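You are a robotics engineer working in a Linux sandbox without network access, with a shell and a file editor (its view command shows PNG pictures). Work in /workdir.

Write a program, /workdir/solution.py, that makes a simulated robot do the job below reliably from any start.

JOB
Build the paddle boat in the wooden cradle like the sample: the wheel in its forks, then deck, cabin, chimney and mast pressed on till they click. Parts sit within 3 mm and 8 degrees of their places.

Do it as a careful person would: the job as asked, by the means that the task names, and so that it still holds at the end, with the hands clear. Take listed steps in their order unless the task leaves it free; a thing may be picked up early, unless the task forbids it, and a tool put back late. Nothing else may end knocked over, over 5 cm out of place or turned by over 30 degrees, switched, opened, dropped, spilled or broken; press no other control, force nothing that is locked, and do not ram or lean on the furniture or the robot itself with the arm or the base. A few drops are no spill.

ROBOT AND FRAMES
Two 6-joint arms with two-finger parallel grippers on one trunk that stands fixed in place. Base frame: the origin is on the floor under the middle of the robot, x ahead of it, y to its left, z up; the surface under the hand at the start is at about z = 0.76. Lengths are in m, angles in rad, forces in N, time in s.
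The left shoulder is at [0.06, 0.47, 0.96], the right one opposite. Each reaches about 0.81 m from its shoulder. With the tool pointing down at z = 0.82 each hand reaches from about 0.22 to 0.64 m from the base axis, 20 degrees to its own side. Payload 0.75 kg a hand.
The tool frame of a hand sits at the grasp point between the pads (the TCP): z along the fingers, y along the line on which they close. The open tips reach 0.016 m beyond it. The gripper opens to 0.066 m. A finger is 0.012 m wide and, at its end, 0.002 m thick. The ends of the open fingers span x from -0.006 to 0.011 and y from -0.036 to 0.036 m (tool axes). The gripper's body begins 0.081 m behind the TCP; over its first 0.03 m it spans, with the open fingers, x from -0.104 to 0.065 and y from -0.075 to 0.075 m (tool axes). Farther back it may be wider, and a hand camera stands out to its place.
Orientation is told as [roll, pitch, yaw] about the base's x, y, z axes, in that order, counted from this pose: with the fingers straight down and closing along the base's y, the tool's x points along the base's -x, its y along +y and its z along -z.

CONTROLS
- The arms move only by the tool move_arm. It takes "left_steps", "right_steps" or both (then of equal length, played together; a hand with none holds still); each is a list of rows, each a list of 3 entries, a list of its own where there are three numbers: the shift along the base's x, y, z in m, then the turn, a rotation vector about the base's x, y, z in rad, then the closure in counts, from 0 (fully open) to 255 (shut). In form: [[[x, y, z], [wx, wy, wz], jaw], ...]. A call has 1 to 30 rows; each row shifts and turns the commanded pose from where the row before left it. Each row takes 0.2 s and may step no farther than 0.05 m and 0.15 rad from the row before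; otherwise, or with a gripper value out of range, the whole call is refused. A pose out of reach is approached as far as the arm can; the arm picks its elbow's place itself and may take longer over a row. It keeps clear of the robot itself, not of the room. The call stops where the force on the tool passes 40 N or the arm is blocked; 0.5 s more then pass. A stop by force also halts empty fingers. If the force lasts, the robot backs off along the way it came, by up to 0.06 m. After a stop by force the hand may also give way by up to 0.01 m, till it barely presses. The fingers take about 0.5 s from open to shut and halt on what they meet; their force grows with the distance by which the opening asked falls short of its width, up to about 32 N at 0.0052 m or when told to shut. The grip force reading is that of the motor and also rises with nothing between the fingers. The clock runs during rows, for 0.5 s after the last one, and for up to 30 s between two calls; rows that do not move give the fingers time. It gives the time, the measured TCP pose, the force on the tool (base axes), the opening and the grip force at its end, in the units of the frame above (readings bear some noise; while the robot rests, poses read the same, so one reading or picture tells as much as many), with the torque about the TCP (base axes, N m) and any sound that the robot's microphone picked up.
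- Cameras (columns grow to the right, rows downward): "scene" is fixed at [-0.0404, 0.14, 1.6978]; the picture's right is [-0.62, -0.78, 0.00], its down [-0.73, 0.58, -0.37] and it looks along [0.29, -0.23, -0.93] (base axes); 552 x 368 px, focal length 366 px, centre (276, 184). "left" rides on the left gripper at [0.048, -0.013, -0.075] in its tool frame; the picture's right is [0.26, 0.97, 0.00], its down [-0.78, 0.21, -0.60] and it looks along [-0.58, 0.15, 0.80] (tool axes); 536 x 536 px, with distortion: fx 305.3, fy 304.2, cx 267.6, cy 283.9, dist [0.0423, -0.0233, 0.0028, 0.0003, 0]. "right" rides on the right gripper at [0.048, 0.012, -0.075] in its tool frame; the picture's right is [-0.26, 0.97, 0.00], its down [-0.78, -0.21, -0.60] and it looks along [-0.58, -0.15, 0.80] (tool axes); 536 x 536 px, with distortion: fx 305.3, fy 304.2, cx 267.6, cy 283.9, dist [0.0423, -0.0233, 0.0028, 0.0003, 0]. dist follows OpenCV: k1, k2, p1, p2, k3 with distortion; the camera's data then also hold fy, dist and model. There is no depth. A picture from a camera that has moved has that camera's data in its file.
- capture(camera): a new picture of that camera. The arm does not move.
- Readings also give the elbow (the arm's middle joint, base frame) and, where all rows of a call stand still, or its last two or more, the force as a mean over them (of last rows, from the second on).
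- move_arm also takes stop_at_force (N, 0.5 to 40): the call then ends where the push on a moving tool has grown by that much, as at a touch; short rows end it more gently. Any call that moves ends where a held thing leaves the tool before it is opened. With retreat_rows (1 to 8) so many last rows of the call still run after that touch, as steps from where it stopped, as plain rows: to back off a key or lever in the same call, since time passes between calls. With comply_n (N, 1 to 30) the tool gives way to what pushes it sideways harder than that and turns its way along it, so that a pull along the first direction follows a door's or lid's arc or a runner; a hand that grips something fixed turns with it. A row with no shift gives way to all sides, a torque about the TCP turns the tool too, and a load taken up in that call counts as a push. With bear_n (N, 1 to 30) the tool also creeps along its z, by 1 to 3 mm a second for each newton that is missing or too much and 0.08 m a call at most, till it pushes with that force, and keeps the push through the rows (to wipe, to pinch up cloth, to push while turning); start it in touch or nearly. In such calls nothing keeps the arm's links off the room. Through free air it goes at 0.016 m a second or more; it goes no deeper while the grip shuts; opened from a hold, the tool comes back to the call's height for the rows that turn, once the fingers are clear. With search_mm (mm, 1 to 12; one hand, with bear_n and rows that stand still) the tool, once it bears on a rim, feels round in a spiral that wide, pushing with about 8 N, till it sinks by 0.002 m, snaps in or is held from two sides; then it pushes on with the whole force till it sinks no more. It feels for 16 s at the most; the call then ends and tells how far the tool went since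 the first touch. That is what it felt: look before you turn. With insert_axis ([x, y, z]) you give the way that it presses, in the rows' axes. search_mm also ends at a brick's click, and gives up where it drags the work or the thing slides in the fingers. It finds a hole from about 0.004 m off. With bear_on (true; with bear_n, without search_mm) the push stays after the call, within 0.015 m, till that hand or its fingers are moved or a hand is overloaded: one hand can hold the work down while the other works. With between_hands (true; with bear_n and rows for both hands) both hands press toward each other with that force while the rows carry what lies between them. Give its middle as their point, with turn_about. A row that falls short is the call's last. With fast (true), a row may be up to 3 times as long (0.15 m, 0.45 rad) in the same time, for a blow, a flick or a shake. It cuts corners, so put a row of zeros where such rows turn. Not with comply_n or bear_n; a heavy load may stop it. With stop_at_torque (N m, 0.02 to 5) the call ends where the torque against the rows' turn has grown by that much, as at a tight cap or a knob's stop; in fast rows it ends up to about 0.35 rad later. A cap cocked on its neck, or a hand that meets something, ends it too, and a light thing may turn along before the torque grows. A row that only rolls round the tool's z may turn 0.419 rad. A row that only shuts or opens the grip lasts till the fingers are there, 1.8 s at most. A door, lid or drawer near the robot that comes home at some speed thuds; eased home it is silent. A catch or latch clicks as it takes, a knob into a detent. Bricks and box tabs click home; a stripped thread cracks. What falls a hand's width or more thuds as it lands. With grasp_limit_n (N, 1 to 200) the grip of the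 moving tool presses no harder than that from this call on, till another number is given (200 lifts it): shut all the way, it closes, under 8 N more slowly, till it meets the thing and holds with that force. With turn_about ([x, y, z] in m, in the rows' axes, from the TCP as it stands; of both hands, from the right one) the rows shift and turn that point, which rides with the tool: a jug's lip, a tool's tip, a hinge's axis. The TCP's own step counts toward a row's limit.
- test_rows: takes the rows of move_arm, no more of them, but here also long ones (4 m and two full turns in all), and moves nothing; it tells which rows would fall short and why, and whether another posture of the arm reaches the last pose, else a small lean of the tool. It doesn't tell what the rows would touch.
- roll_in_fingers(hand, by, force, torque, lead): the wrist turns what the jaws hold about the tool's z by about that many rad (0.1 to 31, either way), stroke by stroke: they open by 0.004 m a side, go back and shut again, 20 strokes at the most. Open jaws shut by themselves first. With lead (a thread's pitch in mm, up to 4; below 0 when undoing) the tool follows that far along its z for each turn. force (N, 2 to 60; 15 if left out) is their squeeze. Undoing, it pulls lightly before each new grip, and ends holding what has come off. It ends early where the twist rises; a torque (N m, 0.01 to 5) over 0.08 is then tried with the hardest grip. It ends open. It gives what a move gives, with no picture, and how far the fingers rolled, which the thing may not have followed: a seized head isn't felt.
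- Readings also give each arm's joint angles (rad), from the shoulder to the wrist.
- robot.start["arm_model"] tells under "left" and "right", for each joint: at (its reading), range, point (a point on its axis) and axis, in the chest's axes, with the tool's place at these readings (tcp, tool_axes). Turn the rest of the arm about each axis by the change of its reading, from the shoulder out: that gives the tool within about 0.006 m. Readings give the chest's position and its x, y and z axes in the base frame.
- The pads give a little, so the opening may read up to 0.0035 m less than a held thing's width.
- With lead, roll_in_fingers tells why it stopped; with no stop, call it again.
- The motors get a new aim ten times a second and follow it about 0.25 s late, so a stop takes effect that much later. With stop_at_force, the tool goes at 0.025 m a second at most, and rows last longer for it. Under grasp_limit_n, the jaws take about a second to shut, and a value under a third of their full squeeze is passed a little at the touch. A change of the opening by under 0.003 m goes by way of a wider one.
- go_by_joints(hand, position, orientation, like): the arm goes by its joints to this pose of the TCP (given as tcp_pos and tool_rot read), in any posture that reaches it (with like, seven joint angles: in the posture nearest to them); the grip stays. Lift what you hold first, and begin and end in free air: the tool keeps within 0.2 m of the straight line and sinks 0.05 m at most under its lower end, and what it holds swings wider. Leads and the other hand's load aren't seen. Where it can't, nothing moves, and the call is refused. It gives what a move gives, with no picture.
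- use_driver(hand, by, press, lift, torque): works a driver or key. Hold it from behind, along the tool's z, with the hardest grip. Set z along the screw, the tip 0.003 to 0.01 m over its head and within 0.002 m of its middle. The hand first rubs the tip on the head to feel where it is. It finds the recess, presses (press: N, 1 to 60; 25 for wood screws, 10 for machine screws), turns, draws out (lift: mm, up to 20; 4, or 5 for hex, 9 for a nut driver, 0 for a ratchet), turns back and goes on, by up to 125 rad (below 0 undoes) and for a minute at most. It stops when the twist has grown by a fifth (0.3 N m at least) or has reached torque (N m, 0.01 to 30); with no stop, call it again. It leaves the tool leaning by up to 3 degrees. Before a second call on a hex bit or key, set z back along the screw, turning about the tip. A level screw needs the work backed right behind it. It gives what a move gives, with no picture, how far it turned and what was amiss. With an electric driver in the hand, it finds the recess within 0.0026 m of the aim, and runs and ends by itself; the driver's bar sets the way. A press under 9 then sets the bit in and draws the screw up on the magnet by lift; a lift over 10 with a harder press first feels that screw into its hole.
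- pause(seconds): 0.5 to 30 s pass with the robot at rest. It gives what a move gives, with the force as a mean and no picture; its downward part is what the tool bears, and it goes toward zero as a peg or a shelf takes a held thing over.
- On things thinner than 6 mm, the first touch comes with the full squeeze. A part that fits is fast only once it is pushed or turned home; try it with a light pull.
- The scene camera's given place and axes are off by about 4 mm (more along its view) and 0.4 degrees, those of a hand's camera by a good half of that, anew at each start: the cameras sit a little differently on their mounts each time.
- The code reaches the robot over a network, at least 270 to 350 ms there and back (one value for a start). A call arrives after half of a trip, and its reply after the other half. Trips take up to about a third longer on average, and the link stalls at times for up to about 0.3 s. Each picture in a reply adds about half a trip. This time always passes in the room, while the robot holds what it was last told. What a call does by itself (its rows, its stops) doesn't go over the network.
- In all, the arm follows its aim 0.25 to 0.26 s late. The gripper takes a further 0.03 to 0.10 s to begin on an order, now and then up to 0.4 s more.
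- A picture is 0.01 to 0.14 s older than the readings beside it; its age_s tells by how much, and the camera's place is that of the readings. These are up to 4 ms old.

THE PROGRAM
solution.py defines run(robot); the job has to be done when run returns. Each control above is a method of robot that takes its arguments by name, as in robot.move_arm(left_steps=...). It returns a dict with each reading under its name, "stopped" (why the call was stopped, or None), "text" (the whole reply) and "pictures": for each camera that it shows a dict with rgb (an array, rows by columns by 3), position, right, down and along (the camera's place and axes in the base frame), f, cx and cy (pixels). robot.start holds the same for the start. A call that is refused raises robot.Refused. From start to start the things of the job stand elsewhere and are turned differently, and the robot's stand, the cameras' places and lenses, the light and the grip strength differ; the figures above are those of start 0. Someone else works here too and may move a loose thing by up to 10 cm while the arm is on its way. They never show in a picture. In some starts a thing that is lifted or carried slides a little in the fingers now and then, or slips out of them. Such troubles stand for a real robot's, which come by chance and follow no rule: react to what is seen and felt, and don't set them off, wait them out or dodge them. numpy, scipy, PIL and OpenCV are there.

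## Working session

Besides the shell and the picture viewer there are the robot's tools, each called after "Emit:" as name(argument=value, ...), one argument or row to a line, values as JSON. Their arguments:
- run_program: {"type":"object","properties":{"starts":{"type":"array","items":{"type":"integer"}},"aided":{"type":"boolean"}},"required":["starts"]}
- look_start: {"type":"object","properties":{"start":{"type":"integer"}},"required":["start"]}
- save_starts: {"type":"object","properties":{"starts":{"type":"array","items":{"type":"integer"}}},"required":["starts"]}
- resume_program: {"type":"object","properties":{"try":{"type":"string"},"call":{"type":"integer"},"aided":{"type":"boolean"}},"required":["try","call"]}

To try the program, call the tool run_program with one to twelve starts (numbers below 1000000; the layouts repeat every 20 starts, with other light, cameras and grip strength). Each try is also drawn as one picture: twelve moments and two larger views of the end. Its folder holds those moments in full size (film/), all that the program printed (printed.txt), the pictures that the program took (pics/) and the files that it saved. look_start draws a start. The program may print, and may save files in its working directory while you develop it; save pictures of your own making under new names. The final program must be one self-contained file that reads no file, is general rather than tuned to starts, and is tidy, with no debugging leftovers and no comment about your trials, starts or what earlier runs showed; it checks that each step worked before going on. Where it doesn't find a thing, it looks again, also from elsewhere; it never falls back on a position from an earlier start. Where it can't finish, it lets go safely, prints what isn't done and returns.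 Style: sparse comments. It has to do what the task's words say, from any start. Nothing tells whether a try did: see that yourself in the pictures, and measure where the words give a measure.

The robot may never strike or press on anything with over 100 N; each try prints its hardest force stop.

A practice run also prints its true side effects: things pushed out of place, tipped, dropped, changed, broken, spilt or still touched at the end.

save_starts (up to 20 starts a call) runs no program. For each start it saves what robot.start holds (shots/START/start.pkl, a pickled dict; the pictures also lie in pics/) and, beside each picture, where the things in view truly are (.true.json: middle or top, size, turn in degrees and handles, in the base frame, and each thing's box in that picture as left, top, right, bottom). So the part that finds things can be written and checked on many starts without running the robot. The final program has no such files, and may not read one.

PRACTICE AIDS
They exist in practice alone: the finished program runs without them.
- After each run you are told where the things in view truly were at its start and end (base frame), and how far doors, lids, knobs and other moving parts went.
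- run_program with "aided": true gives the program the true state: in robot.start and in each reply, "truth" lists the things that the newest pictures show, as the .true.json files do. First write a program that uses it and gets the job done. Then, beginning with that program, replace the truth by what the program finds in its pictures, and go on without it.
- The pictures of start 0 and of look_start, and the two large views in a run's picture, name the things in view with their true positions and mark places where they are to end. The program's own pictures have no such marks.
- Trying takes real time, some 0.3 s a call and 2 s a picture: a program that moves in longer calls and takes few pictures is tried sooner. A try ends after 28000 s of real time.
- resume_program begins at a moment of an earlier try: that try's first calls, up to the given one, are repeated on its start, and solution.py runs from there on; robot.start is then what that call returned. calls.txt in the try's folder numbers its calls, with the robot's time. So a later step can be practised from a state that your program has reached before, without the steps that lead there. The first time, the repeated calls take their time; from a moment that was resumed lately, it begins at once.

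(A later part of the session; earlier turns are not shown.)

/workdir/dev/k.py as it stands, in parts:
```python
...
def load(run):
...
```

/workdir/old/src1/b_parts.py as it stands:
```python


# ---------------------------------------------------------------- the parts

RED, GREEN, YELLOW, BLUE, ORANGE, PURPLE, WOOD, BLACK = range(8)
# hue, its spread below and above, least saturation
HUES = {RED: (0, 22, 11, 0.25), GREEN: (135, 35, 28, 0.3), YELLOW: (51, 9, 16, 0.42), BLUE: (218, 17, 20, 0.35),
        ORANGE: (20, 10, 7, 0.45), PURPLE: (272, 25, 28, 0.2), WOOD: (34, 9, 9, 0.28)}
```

View /workdir/runs/032_start3/film.png

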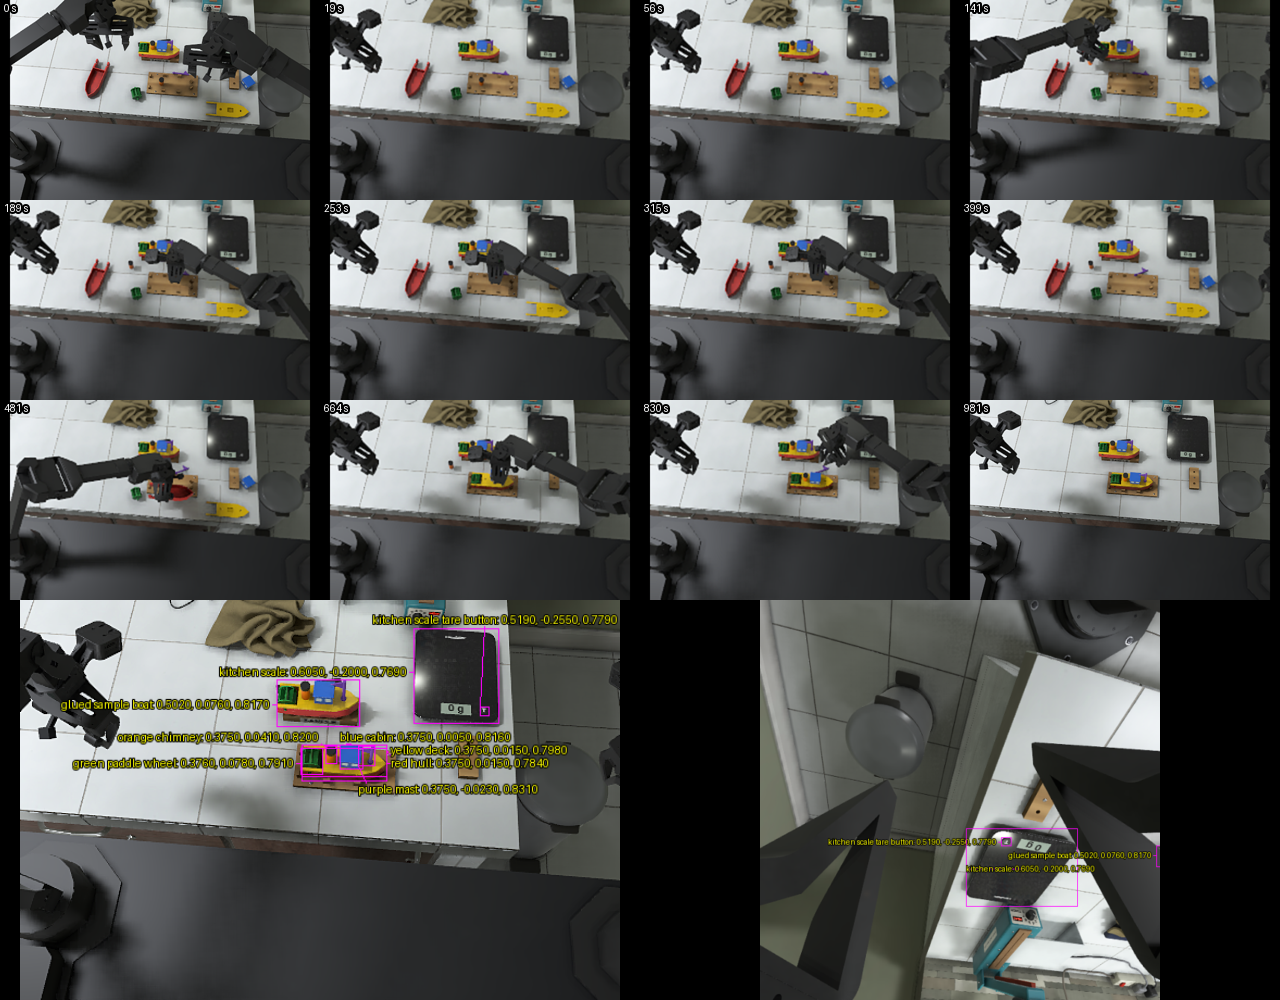

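```bash
cd /workdir/dev; cat st.py; python - <<'E'
import pickle, numpy as np
np.set_printoptions(precision=3, suppress=True, linewidth=200)
L=pickle.load(open('../runs/032_start3/log.pkl','rb'))
for i,(n,k,r) in enumerate(L['log']):
    if 60<=i<=72 or i in (83,96,125,140) or 160<=i<=170:
        if isinstance(r,dict): print(i,n,{a:b for a,b in k.items() if 'steps' not in a}, r.get('right_gripper_width'), r.get('right_gripper_force'), r.get('right_tcp_pos'), r.get('right_force'), r.get('stopped'))
E
python st.py 032_start3 "[20,21,22,23,24,26,39,40]" 400 4
```

```text
"""python st.py RUN "range(a,b)" size cols [full]: draws the fits that the run itself made"""
from k import *
def restore(L,n=None,state=None):
    s=state or next(x for x in L['notes'] if x['kind']=='state' and x['n']==n)
    job=Job(Still(L)); W=job.world; W.table=s['table']
    job.link.reading=next((r for name,_,r in L['log'][:s['at']][::-1] if name!='capture' and not isinstance(r,str)),L['start'])
    for t in W.things:
        t.pose,stay,t.in_place=s['things'][t.name]
        if stay: t.stay=Stay(t.pose,firmness(.5,.3)); W.stays.append(t.stay)
    if s['boat'] is not None: W.grow_boat(s['boat'])
    for a in W.arms:
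        for k_,v in s['arms'][a.side].items(): setattr(a,k_,v)
        a.held=next((p for p in W.parts if p.name==a.held),None)
    return job
def view_of(L,n,job=None):
    job=job or restore(L,n); i,c,p,r=shots(L)[n]
    if c=='scene': v=View(p)
    else:
        old=job.link.reading; job.link.reading=r; v=job.arms[c=='right'].view(p); job.link.reading=old
    v.n=n; return v
PARTS=make_parts(); _B={}
SH={p.name:p.shape for p in PARTS}; SH.update(cradle=cradle_shape(),rack=rack_shape(),sample=sample_shape(PARTS))
def shape_of(name,f):
    if name!='boat': return SH.get(name)
    key=tuple(f['boat_parts'])
    if key not in _B: _B[key]=joined([(p.shape,p.home) for p in PARTS if p.colours[0] in key])
    return _B[key]
def others_of(f): return [(shape_of(n,f),S) for n,S in f['others'] if n]
def fits(L,**k): return [f for f in L['notes'] if f['kind']=='fit' and f['name'] and all(f[a]==b for a,b in k.items())]
def show(L,pics,size=300,cols=5,full=False,only=None):
    ims=[]
    for n in pics:
        if n>=len(shots(L)): break
        last={}; v=view_of(L,n)
        for f in fits(L):
            for m,P in f['views']:
                if m==n and (only is None or f['name'] in only):
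                    o=last.get(f['name'])
                    if not o or f['caller']!=o[0]['caller'] or f['share']>=o[0]['share']: last[f['name']]=(f,P)
        lines=[]
        for f,P in last.values():
            v.pose=P; lines.append(Fit.outline(v,shape_of(f['name'],f),f['pose'],others_of(f)).match(2.5))
        ims.append(draw_lines(v,lines,size,text=f'{n} '+' '.join(f"{k_[:3]} {f['share']:.2f}/{f['count']}" for k_,(f,_) in last.items()),box=(0,0,v.width,v.height) if full or not last else None))
    save(ims,cols)
if __name__=='__main__':
    a=sys.argv; show(load(a[1]),eval('list('+a[2]+')'),int(a[3]),int(a[4]),'full' in a,[x for x in a[5:] if x!='full'] or None)
60 move_arm {} 0.0219 0.1 [0.4137, 0.0001, 0.8445] [-15.3, -18.9, -1.1] None
61 capture {'camera': 'right'} None None None None None
62 move_arm {} 0.0219 0.1 [0.4164, 0.0004, 0.8154] [-1.9, -2.1, 1.4] None
63 capture {'camera': 'right'} None None None None None
64 move_arm {} 0.0219 0.1 [0.4194, 0.0016, 0.7976] [-13.9, -17.5, 2.6] None
65 move_arm {} 0.0219 0.0 [0.421, 0.0036, 0.7982] [-7.4, -8.7, -1.5] None
66 move_arm {} 0.0219 0.1 [0.4204, 0.0034, 0.7904] [-0.4, -0.2, 3.5] None
67 move_arm {} 0.0217 0.0 [0.4201, 0.0026, 0.7904] [-12.6, -16.6, 3.7] None
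68 move_arm {} 0.0218 0.0 [0.4198, 0.0029, 0.7892] [-13.7, -17.1, 7.3] None
69 move_arm {} 0.0101 32.4 [0.4178, 0.0035, 0.7885] [-10.5, -11.8, 6.9] None
70 move_arm {} 0.0242 0.1 [0.419, 0.0031, 0.7892] [4.5, 5.9, 0.6] None
71 move_arm {} 0.0242 0.0 [0.4143, -0.0006, 0.8232] [2.3, 3.9, -5.9] None
72 move_arm {} 0.0222 0.1 [0.4127, -0.0035, 0.8426] [-4.2, -5.7, -4.7] None
83 move_arm {} 0.01 32.5 [0.4174, 0.0032, 0.7891] [-3.1, -5.1, 5.2] None
96 move_arm {} 0.01 33.1 [0.4181, 0.0034, 0.7886] [-3.1, -2.7, 4.0] None
125 move_arm {} 0.0099 32.9 [0.4169, 0.0035, 0.7883] [-10.6, -12.2, 6.5] None
140 move_arm {} 0.0105 33.5 [0.4108, 0.0029, 0.7901] [-9.7, -9.4, 12.4] None
160 capture {'camera': 'right'} None None None None None
161 move_arm {} 0.0 25.1 [0.4275, -0.0235, 0.8201] [-11.9, -11.4, 0.7] None
162 move_arm {} 0.0 25.3 [0.4325, -0.0159, 0.8242] [-0.6, -2.5, 0.4] None
163 move_arm {} 0.0 25.5 [0.4321, -0.0138, 0.825] [-2.8, -3.9, -1.7] None
164 move_arm {} 0.0 25.4 [0.4322, -0.0146, 0.8252] [-4.1, -4.3, -1.7] None
165 move_arm {} 0.0 24.7 [0.4273, -0.0206, 0.793] [-1.7, -2.9, 6.4] None
166 move_arm {'bear_n': 3} 0.0 25.2 [0.4638, -0.0449, 0.784] [-13.1, -11.5, 2.8] None
167 move_arm {} 0.0 25.0 [0.4625, -0.047, 0.8082] [-2.5, -2.2, -6.0] None
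168 move_arm {} 0.0654 0.0 [0.3011, -0.396, 1.0106] [8.9, 3.9, 2.2] None
169 move_arm {} 0.0654 0.1 [0.3006, -0.3963, 1.0103] [8.4, 3.0, 1.6] None
170 capture {'camera': 'left'} None None None None None
```

```bash
cd /workdir; cat src/f_plan.py
```

```text
# ---------------------------------------------------------------- which hand holds a part how

BACK, GRAZE = 55.0, 1.7
SPARE = np.array([0.06, 0.06, 0.22, 0.1, 0.07, 0.12])
MOST_TILT = 43 * DEG
HANDOVER_COST, RELAY_COST = 4.0, 4.5


class Way:
    """An arm's grip on a part that is at T, to take it from there or to leave it there."""

    def __init__(self, arm, grip, T, twin, cost, final=False):
        self.arm, self.grip, self.pose, self.twin = arm, grip, T, twin
        self.cost, self.final = cost, final
        self.hand = T @ twin @ grip.pose
        self.opening = None


class Plan:
    """A pick and an end; between them a meeting of the hands, if the end is the other arm's."""

    def __init__(self, cost, pick, end, meeting=None):
        self.cost, self.pick, self.end, self.meeting = cost, pick, end, meeting


class Planner:
    def __init__(self, world, part):
        self.world, self.part = world, part
        self.meetings = {}
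        self.fittings = self.ways(world.home(part), [g for g in part.grips if g.fits], True)

    @staticmethod
    def effort(arm, H, spare=SPARE):
        """The strain of having the hand at H and backing away from there; None if it is out of reach."""
        angles = [arm.solve(T) for T in (H, H @ shift(z=-BACK), shift(z=40) @ H)]
        if any(q is None or not arm.allows(q, spare) for q in angles):
            return None
        return (arm.strain(angles[0]) + arm.strain(angles[1])) / 2

    def ways(self, T, grips, final=False, holder=None):
        out = []
        for twin, grip in itertools.product(self.part.twins, grips):
            H = T @ twin @ grip.pose
            tilt = np.arccos(np.clip(-H[2, 2], -1, 1))
            if tilt > MOST_TILT or abs(H[2, 1]) > 0.3:
                continue
            for arm in [holder] if holder else self.world.arms:
                effort = self.effort(arm, H, 0.03 if holder else SPARE)
                if effort is not None:
                    cost = grip.cost + effort + (tilt / DEG / (22 if final else 30)) ** 2 + (H[2, 1] / 0.12) ** 2
                    out.append(Way(arm, grip, T, twin, cost, final))
        return sorted(out, key=lambda way: way.cost)

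    def has_room(self, way):
        """Chooses the opening for a way and adds the cost of a tight spot."""
        if way.opening is None:
            way.opening, best = 0, 99.0
            grip = way.grip
            narrow = min(round(grip.width + 11), 66)
            openings = [(round(grip.opening), 0), (narrow, 0.7), (narrow - 4, 2 + 2 * way.final)]
            but = [self.part] + [t for t in self.world.parts if way.final and self.world.on_cradle(t)]
            low = shift(z=GRAZE) @ way.hand
            for opening, cost in openings:
                hand = hand_shape(opening)
                if cost >= best or apply(low, hand.corners)[:, 2].min() < TABLE or self.world.room(hand, low, but) <= 0:
                    continue
                room = min(self.world.room(hand, shift(z=4) @ low @ shift(z=-d), but) for d in (0, 12, 30, BACK))
                cost += 6 * max(0, 1 - room / 7.5) ** 2 if way.final else 3 * max(0, 1 - room / 5.5) ** 2
                if room > 0.8 and cost < best:
                    way.opening, best = opening, cost
            way.cost += best
        return way.opening > 0

    def meeting(self, giver, taker):
        """Where and how two hands can both hold the part: the cost, its pose and the twin for the taker."""
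        key = (giver.arm, giver.grip, taker.grip)
        if key not in self.meetings:
            twins = self.part.twins[::max(len(self.part.twins) // 8, 1)]
            found = (self.meeting_place(giver, taker, twin) for twin in twins)
            self.meetings[key] = min((m for m in found if m), key=lambda m: m[0], default=None)
        return self.meetings[key]

    def meeting_place(self, giver, taker, twin):
        A, B = giver.grip.pose, twin @ taker.grip.pose
        first, second = hand_shape(round(giver.grip.width + 14)), hand_shape(round(taker.grip.opening))
        apart = min(distance(first, A, second, B @ shift(z=-d)) for d in (0, 15, 35))
        if angle_between(A[:3, 2], B[:3, 2]) < 75 * DEG or apart < 5:
            return None
        across = unit(A[:3, 2] - B[:3, 2]) * -giver.arm.sign
        up = -unit(A[:3, 2] + B[:3, 2] + 0.01 * A[:3, 0])
        up = unit(up - across * (up @ across))
        level, middle, found = np.array([cross(across, up), across, up]), (A[:3, 3] + B[:3, 3]) / 2, []
        for yaw, roll, pitch in itertools.product((0, -30, 30), (0, -20, 20), range(-150, 181, 30)):
            R = rot_z(yaw * DEG) @ rot_x(roll * DEG) @ rot_y(pitch * DEG) @ level
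            if max(R[2] @ A[:3, 2], R[2] @ B[:3, 2]) > 0.1:
                continue
            for x, height in itertools.product((0, 70), (95, 130, 170)):
                T = pose(R, (self.world.cradle.pose[0, 3] + x, 0, TABLE + height) - R @ middle)
                efforts = [self.effort(giver.arm, T @ A), self.effort(taker.arm, T @ B)]
                if None not in efforts:
                    found.append((sum(efforts) + height / 100 + 2 * max(0, 1 - apart / 12), T))
        for cost, T in sorted(found, key=lambda t: t[0]):
            shapes = [(first, T @ A), (second, T @ B), (second, T @ B @ shift(z=-BACK)), (self.part.shape, T)]
            if all(self.world.room(s, S, [self.part]) > 25 and apply(S, s.corners)[:, 2].min() > TABLE + 55
                   for s, S in shapes):
                return cost, T, twin
        return None

    def best(self, picks, ends, limit=40.0, handover=True):
        """The cheapest plan from one of the picks to one of the ends."""
        best = None
        for pick in picks:
            for end in ends:
                if end.arm is pick.arm and end.grip is pick.grip and pick.cost + end.cost < limit:
                    if self.has_room(pick) and self.has_room(end) and pick.cost + end.cost < limit:
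                        best = Plan(pick.cost + end.cost, pick, end)
                        limit = best.cost
        if handover and picks and ends and picks[0].cost + ends[0].cost + HANDOVER_COST < limit:
            givers, takers = self.shortlist(picks), self.shortlist(ends)
            pairs = [(a.cost + b.cost + HANDOVER_COST, a, b) for a in givers for b in takers if a.arm is not b.arm]
            for cost, pick, end in sorted(pairs, key=lambda t: t[0])[:60]:
                meeting = self.meeting(pick, end) if cost + 2 < limit else None
                if meeting and cost + meeting[0] < limit:
                    best = Plan(cost + meeting[0], pick, end, meeting[1:])
                    limit = best.cost
        return best

    def shortlist(self, ways):
        """For each arm, the best few ways with different grips that have room."""
        out = {}
        for way in ways:
            key = (way.arm, way.grip)
            if key not in out and sum(arm is way.arm for arm, _ in out) < 8 and self.has_room(way):
                out[key] = way
        return list(out.values())

    def spots(self, avoid):
        """Poses in which the part can be laid on the bare table, the handiest first."""
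        world, part, out = self.world, self.part, []
        rests = part.rests[:2 if part is world.mast else 1]
        for x, y, spare in world.bare_spots(part):
            turns = (0,) if part.round and part is not world.wheel else range(0, 360, 30)
            for R, degrees in itertools.product(rests, turns):
                T = part.resting(rot_z(degrees * DEG) @ R, x, y, TABLE)
                if avoid is None or not world.alike(part, T, avoid, 30, 25):
                    reach = max(norm(np.array([x, y]) - arm.shoulder[:2]) for arm in world.arms)
                    out.append((reach / 60 + 3 * max(0, 1 - spare / 40), T))
        out = [t for t in sorted(out, key=lambda t: t[0]) if world.is_bare(part, t[1])]
        return [T for _, T in out[:60]]

    def relay(self, picks, limit, avoid):
        """The cheapest plan that lays the part down where it can then be taken and fitted."""
        best, found = None, []
        grips = list({way.grip for way in self.shortlist(picks)})
        for T in self.spots(avoid):
            onward = self.best(self.ways(T, self.part.grips), self.fittings, limit - RELAY_COST)
            if onward:
                found.append((onward.cost + RELAY_COST, T))
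                plan = self.best(picks, self.ways(T, grips), limit - found[-1][0], handover=False)
                if plan:
                    best, limit = plan, plan.cost + found[-1][0]
        for cost, T in sorted(found, key=lambda t: t[0])[:0 if best else 4]:
            plan = self.best(picks, self.ways(T, self.part.grips), limit - cost)
            if plan:
                best, limit = plan, plan.cost + cost
        return best

    @staticmethod
    def grip_as_held(arm):
        S = inv(arm.grip)
        return Grip(S[:3, 3], S[:3, 1], S[:3, 2], arm.width, min(arm.width + 22, 66), False)

    def way_as_held(self, arm, poses, final=False):
        """The best way to leave the held part at one of these poses as it sits in the fingers, or None."""
        grip = self.grip_as_held(arm)
        ways = sorted((way for T in poses for way in self.ways(T, [grip], final, arm)), key=lambda way: way.cost)
        return min(itertools.islice(filter(self.has_room, ways), 12), key=lambda way: way.cost, default=None)

    def way_down(self, arm):
        """How to leave the held part on the table: as it lies best, or else as it hangs."""
        world, part = self.world, self.part
        way = self.way_as_held(arm, self.spots(None))
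        hanging = DOWNWARD @ arm.grip[:3, :3]
        level = TABLE + max(2.5 - apply(arm.grip, part.shape.corners)[:, 2].max(), 0)
        for x, y, _ in sorted(world.bare_spots(part), key=lambda s: norm(s[:2] - arm.hand()[:2, 3]) - 4 * min(s[2], 40)):
            poses = [part.resting(rot_z(a * DEG) @ hanging, x, y, level) for a in range(0, 360, 30)]
            way = way or self.way_as_held(arm, [T for T in poses if world.is_bare(part, T)])
            if way:
                return way
        raise Trouble(f"there is no room to put the {part.name} down")

    def plan(self, aside=False):
        """How to fit the part, or to bring it nearer to that; with aside, how to lay it out of the way.

        Where no end is found, the plan is a pick alone; where no hand can grip the part, there is none.
        """
        picks = self.ways(self.part.pose, self.part.grips)
        plan = None if aside else self.best(picks, self.fittings)
        if plan is None or plan.cost > RELAY_COST + 2 + 6 * (plan.meeting is not None):
            plan = self.relay(picks, plan.cost if plan else 40.0, self.part.pose) or plan
        pick = None if plan else min(self.shortlist(picks), key=lambda way: way.cost, default=None)
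        return Plan(pick.cost, pick, None) if pick else plan

    def drag(self):
        """The arm, the pose of its shut fingertips on the part and the step by which to draw it into the open."""
        world, part, found = self.world, self.part, []
        spine = apply(part.pose, (0, 0, part.shape.middle[2]))
        back = inv(part.pose)
        down = part.shape.first_hit(apply(back, spine + 100 * UP), apply(back, [spine]))[0][0]
        top = spine + 100 * (1 - min(down, 1)) * UP
        spots = [np.array([x, y, top[2]]) for x, y, spare in world.bare_spots(part) if spare > 8]
        for spot in sorted(spots, key=lambda p: norm(p - top))[:25]:
            step = unit(spot - top) * np.clip(norm(spot - top), 25, 50)
            room = min(world.room(part.shape, shift(*(s * step + 4 * UP)) @ part.pose, [part]) for s in (0.3, 0.6, 1))
            cost = 4 * max(0, 1 - room / 6) + min(norm(spot - arm.shoulder) for arm in world.arms) / 150
            found.append((cost + norm(spot - top) / 40, step))
        hands = [pose(attitude(turn * DEG, lean * DEG), top) for lean in (0, 20, -20) for turn in range(0, 360, 30)]
        for _, step in sorted(found, key=lambda t: t[0])[:6]:
            for H, arm in itertools.product(hands, world.arms):
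                poses = [shift(*v) @ H for v in (ORIGIN, step / 2, step, 30 * UP)]
                if all(self.effort(arm, T) is not None and world.room(hand_shape(0), T, [part]) > 2 for T in poses):
                    return arm, H, step
        raise Trouble(f"neither hand can get at the {part.name}")
```

View /workdir/dev/pics/z.png

```text
The path /workdir/dev/pics/z.png does not exist. Please provide a valid path.
```

```bash
cd /workdir; cat src/b_parts.py
```

```text
# ---------------------------------------------------------------- the things

RED, GREEN, YELLOW, BLUE, ORANGE, PURPLE, WOOD, BLACK = range(8)
# hue, its spread below and above, least saturation
HUES = {RED: (0, 22, 10, 0.25), GREEN: (133, 33, 28, 0.22), YELLOW: (47, 7, 19, 0.33), BLUE: (218, 17, 20, 0.24),
        ORANGE: (19, 8, 6, 0.27), PURPLE: (272, 25, 28, 0.2), WOOD: (33, 8, 8, 0.28)}
TABLE = 760.0
PLATE = 10.0
# The boat's frame: x towards the bow, origin in the middle of the hull's bottom.
OUTLINE = np.array([[-40.4, -27], [34.7, -27], [61, -17.8], [79.5, 0], [61, 17.8], [34.7, 27], [-40.4, 27]])
RIM, DECK_TOP, SLOT_X, SLOT_Z = 27.8, 33.7, -63.6, 18.7
CHIMNEY_X, CABIN_X, MAST_X = -25.5, 10.65, 48.8


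def hull_shape():
    inner = inset(OUTLINE, 2.65)
    solids = [loft(at_height(inset(OUTLINE, 3.15), 0), at_height(OUTLINE, 5.3), RED)]
    solids += [prism([OUTLINE[k - 1], OUTLINE[k], inner[k], inner[k - 1]], 5.3, RIM, RED) for k in range(7)]
    for y0, y1 in ((27, 21.25), (-27, -21.25)):
        solids.append(box(-79.5, -40.4, y0, y1, 8.0, SLOT_Z, RED))
        for end, way in ((-79.5, -1), (-40.4, 1)):
            x = SLOT_X + 3.4 * way
            side = [(end, SLOT_Z), (x, SLOT_Z), (x, RIM - 1.6), (x + 1.6 * way, RIM), (end, RIM)]
            solids.append(loft([(x, y0, z) for x, z in side], [(x, y1, z) for x, z in side], RED))
    return Shape(solids, step=2.5)


def deck_shape():
    plug = inset(OUTLINE, 3.0)
    solids = [prism(OUTLINE, -5.3, 0, YELLOW), prism(plug, -10.6, -5.3, YELLOW),
              loft(at_height(inset(OUTLINE, 5.1), -12.7), at_height(plug, -10.6), YELLOW),
              box(-79.5, -40.4, 21.3, 27, -5.3, 0, YELLOW), box(-79.5, -40.4, -27, -21.3, -5.3, 0, YELLOW)]
    socket = at_height(rectangle(CABIN_X - 10.76, CABIN_X + 10.76, -8.66, 8.66), 0)
    holes = [ring_edges(4.6, 0, CHIMNEY_X), ring_edges(3.6, 0, MAST_X), loop_edges(socket)]
    return Shape(solids, [(edges, YELLOW) for edges in holes], step=2.5)


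def wheel_shape():
    solids = [blank(cylinder(16.8, -15.3, 15.3, GREEN))]
    for s in (1, -1):
        solids += [cylinder(19.1, s * 15.3, s * 17.3, GREEN), cylinder(6.4, s * 17.3, s * 19.9, GREEN),
                   cylinder(2.4, s * 19.9, s * 28, GREEN)]
    return Shape(solids, step=1.5)


def cabin_shape():
    plug, windows = rectangle(-10.1, 10.1, -8.2, 8.2), []
    for k, s in itertools.product(range(4), (1, -1)):
        out, half = ((18, 15.8), (15.8, 18))[k % 2]
        a, b, low, high = 0.178 * half, 0.855 * half, 8.3, 20.0
        lines = [[(out, s * (a + 2), z), (out, s * (b - 2), z)] for z in (low, high)]
        lines += [[(out, s * y, low + 2), (out, s * y, high - 2)] for y in (a, b)]
        windows.append((np.array(lines) @ rot_z(k * np.pi / 2).T, BLUE))
    return Shape([rounded(box(-18, 18, -15.8, 15.8, 0, 26.9, BLUE), 0.8),
                  rounded(box(-20, 20, -18, 18, 26.9, 29.5, BLUE), 0.8),
                  prism(plug, -3.8, 0, BLUE),
                  loft(at_height(inset(plug, 1.5), -5.8), at_height(plug, -3.8), BLUE)], windows, 1.5)


def chimney_shape():
    return Shape([cylinder(8.75, 0, 30.3, ORANGE), cylinder(9.3, 30.3, 38.3, BLACK),
                  cylinder(3.4, -5.5, 0, ORANGE)], step=1.2)


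def mast_shape():
    flag = [(0, 36.6), (-26.2, 47.6), (0, 58.6)]
    return Shape([cylinder(3.2, 2.7, 60.4, PURPLE), cylinder(5.5, 0, 2.7, PURPLE), cylinder(2.6, -5.5, 0, PURPLE),
                  loft([(x, -0.8, z) for x, z in flag], [(x, 0.8, z) for x, z in flag], PURPLE)], step=1.2)


def cradle_shape():
    def post(x, y, degrees, half):
        side = [(0, 0), (8.7, 0), (8.7, 14.1), (4.5, 14.1), (0, 9.6)]
        solid = loft([(u, -half, z) for u, z in side], [(u, half, z) for u, z in side], WOOD)
        return solid.moved(pose(rot_z(degrees * DEG), (x, y, 0)))

    solids, marks = [box(-95.3, 99.1, -44.8, 44.8, -PLATE, 0, WOOD)], []
    for s in (1, -1):
        solids += [post(-31.6, s * 27.9, s * 90, 6.8), post(26.3, s * 27.9, s * 90, 6.8),
                   post(-80.5, s * 24, 180, 4.85), post(70.5, s * 9.6, s * 47, 5.8)]
        marks += [(ring_edges(3.2, 0.3, x, s * y, 12), WOOD) for x, y in ((-60.3, 37), (86.8, 35))]
    return Shape(solids, marks, step=2.5)


def rack_shape():
    holes = [(ring_edges(4.5, 0, -25.1), WOOD), (ring_edges(3.6, 0, 25.1), WOOD)]
    return Shape([box(-45.1, 45.1, -17.9, 17.9, -13.6, 0, WOOD)], holes, step=2.5)


def finger_solids(width):
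    """The fingers in the hand's frame, whose origin lies between their tips."""
    solids = []
    for s in (1, -1):
        tip, near, far = s * width / 2, s * (width / 2 + 6), s * (width / 2 + 28.6)
        wedge = loft(at_height(rectangle(-26.8, 17.2, near, far), -61.3),
                     at_height(rectangle(-4.95, 5, tip, tip + s * 1.8), 0), BLACK)
        wedge.edges = wedge.edges[4:]
        knuckle = cylinder(8, 2.8, 23.5, BLACK).moved(pose(rot_x(-s * np.pi / 2), (23, near, -73)))
        solids += [wedge, blank(knuckle), blank(box(-28, 24, near + 2.5 * s, far, -97, -61.3, BLACK))]
    return solids


@functools.cache
def hand_shape(width):
    """The fingers, their rail, the camera, the motor and the wrist."""
    body = [(-28, 22, -76, 76, -128, -97), (20, 63, -28, 28, -115, -84), (-108, -25, -42, 42, -160, -97),
            (-35, 30, -35, 35, -250, -128)]
    return Shape(finger_solids(width) + [box(*sides, BLACK) for sides in body], step=5)


class Grip:
    """A way to hold a part: the hand's pose in the part's frame and the opening to come with."""

    def __init__(self, point, closing, coming, width, opening, fits, cost=0.0):
        y, z = unit(closing), unit(coming)
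        self.pose = pose(np.c_[cross(y, z), y, z], point)
        self.width, self.opening, self.fits, self.cost = width, opening, fits, cost


def grips_about(closing, degrees, point, width, opening, fits, beyond=0.0, cost=0.0):
    """Grips from above the part, tilted about the closing line, with the camera on either side."""
    out = []
    for a in degrees:
        coming = rot(unit(closing) * a * DEG) @ -UP
        tips = np.array(point, float) + beyond * coming
        out += [Grip(tips, s * np.array(closing), coming, width, opening, fits, cost) for s in (1, -1)]
    return out


X, Y = np.eye(3)[:2]
TILTS = (0, 10, -10, 20, -20, 30, -30, 40, -40)
UNDER = (180, 160, -160, 140, -140)
ASIDE = (90, -90, 70, -70, 110, -110)


def hull_grips():
    out = grips_about(Y, TILTS, (-3, 0, 15), 53.1, 66, True)
    for x in (-25, 20):
        out += grips_about(Y, UNDER, (x, 0, 13), 53.1, 66, False)
        out += grips_about(Y, (0, 20, -20), (x, 0, 15), 53.1, 66, False)
        out += [Grip((x, s * 17, 13.8), k * UP, -s * Y, 27, 46, False, 1) for s in (1, -1) for k in (1, -1)]
    return out


def boat_grips():
    return [g for x in (0, -20, 20) for g in grips_about(Y, TILTS[:7], (x, 0, 17), 53.1, 66, True, cost=abs(x) / 30)]


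def deck_grips():
    out = []
    for x in (0, -25, 22):
        out += grips_about(Y, TILTS, (x, 0, -4.3), 53.1, 66, True, cost=abs(x) / 50)
        out += grips_about(Y, UNDER, (x, 0, -1.8), 53.1, 66, False)
    return out


def wheel_grips():
    return [Grip((-13, 0, 0), UP, X, 33.8, 50, True)] + grips_about(Y, (0, 25), (0, 0, 10), 37, 58, False)


def cabin_grips():
    out = []
    for closing, width, cost in ((Y, 31.6, 0), (X, 36, 0.2)):
        out += grips_about(closing, TILTS, (0, 0, 9), width, width + 22, True, cost=cost)
        out += grips_about(closing, ASIDE + UNDER + (55, -55), (0, 0, 11), width - 0.5, width + 22, False)
    return out


def chimney_grips():
    return (grips_about(Y, (0, 10, 20, 30, 40), (0, 0, 21), 17.4, 40, True)
            + grips_about(Y, (90, 70, 110), (0, 0, 10), 17.4, 36, False, beyond=4)
            + grips_about(Y, (180, 160), (0, 0, 12), 17.4, 40, False))


def mast_grips():
    out = grips_about(Y, TILTS[:7], (0, 0, 48), 6, 26, True)
    for a in range(0, 180, 6):
        for z, cost in ((21, 0), (14, 0.4), (27, 0.3), (9.5, 0.9), (31, 0.7)):
            out += grips_about(rot_z(a * DEG) @ X, ASIDE[:4], (0, 0, z), 6, 22, False, beyond=2.6, cost=cost)
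    return out


class Thing:
    """Something on the table. downs are the directions in its own frame in which it can lie."""

    def __init__(self, name, shape, colours, downs=(-UP,), home=None, grips=(), spins=1, ends=1):
        self.name, self.shape, self.colours = name, shape, colours
        self.rests = [turn_onto(unit(d), -UP) for d in downs]
        self.home, self.grips = home, grips
        self.twins = [pose(rot_x(np.pi * e) @ rot_z(2 * np.pi * k / spins)) for e in range(ends) for k in range(spins)]
        self.round = spins > 2
        self.pose = None
        self.stay = None
        self.in_place = self.clicked = False

    def middle(self, T=None):
        return apply(self.pose if T is None else T, self.shape.middle)

    def resting(self, R, x, y, level):
        """The pose with this turn in which its middle is over x, y and it stands on the level."""
        middle = R @ self.shape.middle
        return pose(R, (x - middle[0], y - middle[1], level - (self.shape.corners @ R[2]).min()))


def make_parts():
    """The parts in the order in which they are fitted."""
    on_deck = [shift(x, 0, DECK_TOP + z) for x, z in ((0, 0), (CABIN_X, 0.4), (CHIMNEY_X, 0), (MAST_X, 0))]
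    cabin_downs = (-UP, UP, (1, 0, -0.08), (0, 1, -0.08), (0.58, 0, -0.81), (0, 0.6, -0.8))
    mast_downs = [(-np.sin(a * DEG), np.cos(a * DEG), 0.04) for a in (6, 174, -40, -90, -140, 35, 145)]
    return [
        Thing("hull", hull_shape(), [RED], (-UP, UP, Y, -Y), np.eye(4), hull_grips()),
        Thing("wheel", wheel_shape(), [GREEN], (X, (0.54, 0, -0.84)),
              pose(rot_x(np.pi / 2), (SLOT_X, 0, SLOT_Z + 2.4)), wheel_grips(), 36, 2),
        Thing("deck", deck_shape(), [YELLOW], (-UP, UP), on_deck[0], deck_grips()),
        Thing("cabin", cabin_shape(), [BLUE], cabin_downs, on_deck[1], cabin_grips(), 2),
        Thing("chimney", chimney_shape(), [ORANGE, BLACK], (-UP, (1, 0, -0.016), UP), on_deck[2],
              chimney_grips(), 24),
        Thing("mast", mast_shape(), [PURPLE], mast_downs, on_deck[3], mast_grips())]


def sample_shape(parts):
    stand = Shape([box(-70.7, 70.7, -27.6, 27.6, -20.5, 0, WOOD)])
    return joined([(p.shape, p.home) for p in parts] + [(stand, np.eye(4))], 2.5)
```

```bash
cd /workdir/dev; grep -n "def save" -A8 k.py; ls /workdir/pics | head; ls -la /workdir/pics/z.png
```

```text
24:def save(ims,cols,name='/workdir/pics/z.png'): cv2.imwrite(name,tile(ims,cols)[...,::-1])
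25-def start(n): return pickle.load(open(f'/workdir/shots/{n}/start.pkl','rb'))
26-def truth(n):
27-    T={}
28-    for c in('scene','left','right'):
29-        for t in json.load(open(f'/workdir/shots/{n}/pics/000_{c}.true.json'))['things']: T[t['name'].split()[-1]]=t
30-    return T
31-def load(run):
32-    d=(glob.glob(f'/workdir/runs/{run}')+glob.glob(f'/workdir/runs/{run}*'))[0]; L=pickle.load(open(d+'/log.pkl','rb')); L['dir']=d
a.png
b.png
c.png
d.png
hands.png
scenes0.png
scenes1.png
z.png
z1.png
z2.png
-rw-r--r-- 1 agent agent 917424 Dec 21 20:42 /workdir/pics/z.png
```

View /workdir/pics/z.png

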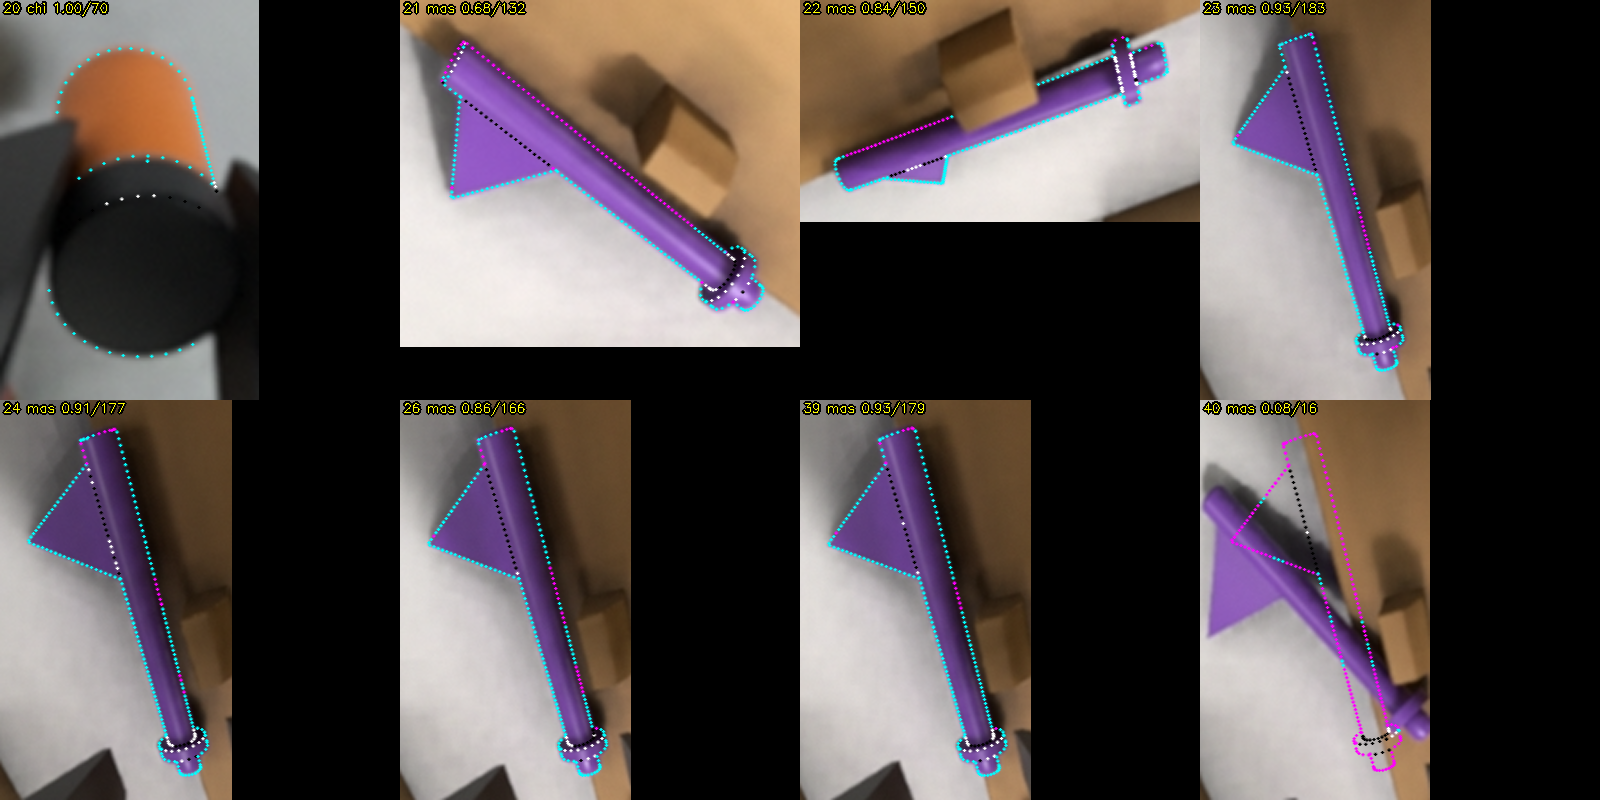

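```bash
cd /workdir; cat runs/032_start5/dbg.txt | cut -c1-200
```

```text
[40/17] mast right right False 3.3
[49/19]   at grip 0 [ 0.7  0.7  0.3  0.2 -0.1  0.2]
[52/20]   slid [-2.8 -0.2 -0.3  3.1  5.6 -0. ] 0.98
[64/23] hull left left True 0.6
[71/25]   at grip 0 [ 0.5 -0.7  0.2 -0.2  0.3  0.1]
[78/28]   look 3.67
[81/29]   look 1.03
[82/29]   down [-0.8 -0.9  0.3] [-3.2, 5.9, 3.3] 4
[87/31]   hull sits [ 0.3 -0.7 -0.1 -1.   0.2 -0.1] 0.89 snaps 0 pops 0
[91/33] wheel left left True 0.1
[98/35]   at grip 0 [-1.2 -0.1  0.8  0.1  0.2  0. ]
[103/37]   look 6.77
[111/38]   look 1.19
[112/38]   down [-0.7  3.1 -0.6] [-5.2, 6.9, 3.4] 4
[117/40]   seat [-0.3  0.2 -0.  -0.4  0.3  0.6] 0.87 401
[117/40]   wheel sits [ 0.4 -0.2  0.7 -0.4  0.4  0.1] 0.7 snaps 0 pops 0
[122/42] deck right right True 0.2
[129/44]   at grip 0 [-0.1  0.5 -0.6 -0.1 -0.2 -0.4]
[131/44] stopped in row 4 (right hand): the held thing left the tool; the commanded pose is now the measured one
[131/44] !! the arm was stopped: stopped in row 4 (right hand): the held thing left the tool; the commanded pose is now the measured one
[136/46]   seat [-0.4 -0.   0.3 -0.1  0.   0.7] 0.89 419
[136/46]   review wheel 0.74 219
[140/48] deck right right True 0.2
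[148/50]   at grip 1 [ 0.7  1.6 -0.3  0.2 -0.2  0.1]
[155/53]   look 6.48
[157/54]   look 0.81
[158/54]   down [0.1 0.2 1.5] [-0.3, -1.8, 5.1] 4
[159/54]   down [-0.1 -0.2  1. ] [4.2, 7.5, 1.0] 8
[160/54]   heard snap
[160/54]   down [-0.1 -0.5  0.1] [5.4, 9.8, 6.3] 12
[165/56]   seat [ 0.3 -1.1  0.5 -0.7  0.1  0.9] 0.85 634
[165/56]   deck sits [-0.  -0.   0.1  0.   0.   0.1] 0.91 snaps 1 pops 0
[169/58] cabin right right True 0.0
[176/60]   at grip 0 [ 0.7  0.3 -0.6 -0.1  0.1 -0.1]
[181/62]   look 10.72
[183/63]   look 2.5
[185/64]   look 2.49
[188/65]   look 1.28
[189/65]   down [ 0.3 -0.1 -0.2] [-4.7, -8.2, 4.0] 4
[190/65]   down [ 0.2 -0.1 -0.2] [1.1, 1.7, 1.9] 8
[191/65]   heard snap
[191/65]   down [ 0.4  0.3 -1.2] [5.5, 7.9, 6.0] 12
[196/67]   seat [ 0.8 -0.7  0.6  0.   0.   0.9] 0.84 706
[196/67]   cabin sits [-0.3  0.3 -0.2  0.8  0.6 -0.1] 0.84 snaps 2 pops 0
[201/69] chimney right right True 0.3
[210/71]   at grip 0 [-0.6 -0.3  0.2  0.   0.4  0.2]
[214/72]   no watcher
[215/73]   look 16.41
[220/74]   look 1.38
[221/74]   down [ 0.3 -0.5  1.7] [-0.9, -2.8, 4.9] 4
[222/74]   down [ 0.2 -0.7  1.5] [3.9, 7.0, 2.7] 8
[223/74]   heard snap
[223/74]   down [ 0.4 -0.4  1. ] [6.2, 11.9, 4.0] 12
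[228/76]   seat [ 0.8 -0.9  0.5 -0.4  0.1  1. ] 0.87 826
[228/76]   chimney sits [ 0.3 -0.1  0.6  0.3 -0.6 74.6] 0.84 snaps 3 pops 0
[232/78] mast right left True 7.7
[239/80]   at grip 0 [2.1 0.7 0.2 0.4 0.3 0.1]
[244/82]   slid [ 0.1 -0.  -5.1 -6.8 -0.5 -0.1] 0.89
[246/83]   other hand sees [ 1.3  0.3 -0.1 -0.4 -0.5  0.2] 0.9 108
[246/83]   depth 0.86 [ 0.2 -0.9 -0.8]
[248/84]   other hand sees [ 0.2 -0.1  0.1  0.2  0.1  0. ] 0.96 110
[248/84]   depth 0.85 [-0.   0.1  0.1]
[249/84]   taker at [-0.5  0.2  0.2 -0.3 -0.1  0. ]
[255/85]   no watcher
[256/86]   look 15.21
[265/87]   slid [ 0.8 -0.2 -2.2 -0.4 -1.4 -0.8] 0.87
[265/87]   look 4.37
[275/88]   look 4.91
[280/89]   look 3.45
[285/90]   look 2.83
[287/90]   heard snap
[287/90]   down [ 0.3 -1.1  3.8] [-0.7, 1.2, 7.0] 4
[292/92]   seat [ 0.8 -0.   0.4 -0.   0.1  0.7] 0.91 724
[292/92]   mast sits [ 0.  -0.1 -0.  -0.  -0.1 -1.1] 0.98 snaps 4 pops 0
[297/94]   seat [ 1.   0.7 -0.2  0.3  0.   0.2] 0.8 1126
[297/94]   review deck 0.86 337
[297/94]   review cabin 0.85 277
[297/94]   review chimney 0.8 239
[297/94]   review mast 0.9 330
```

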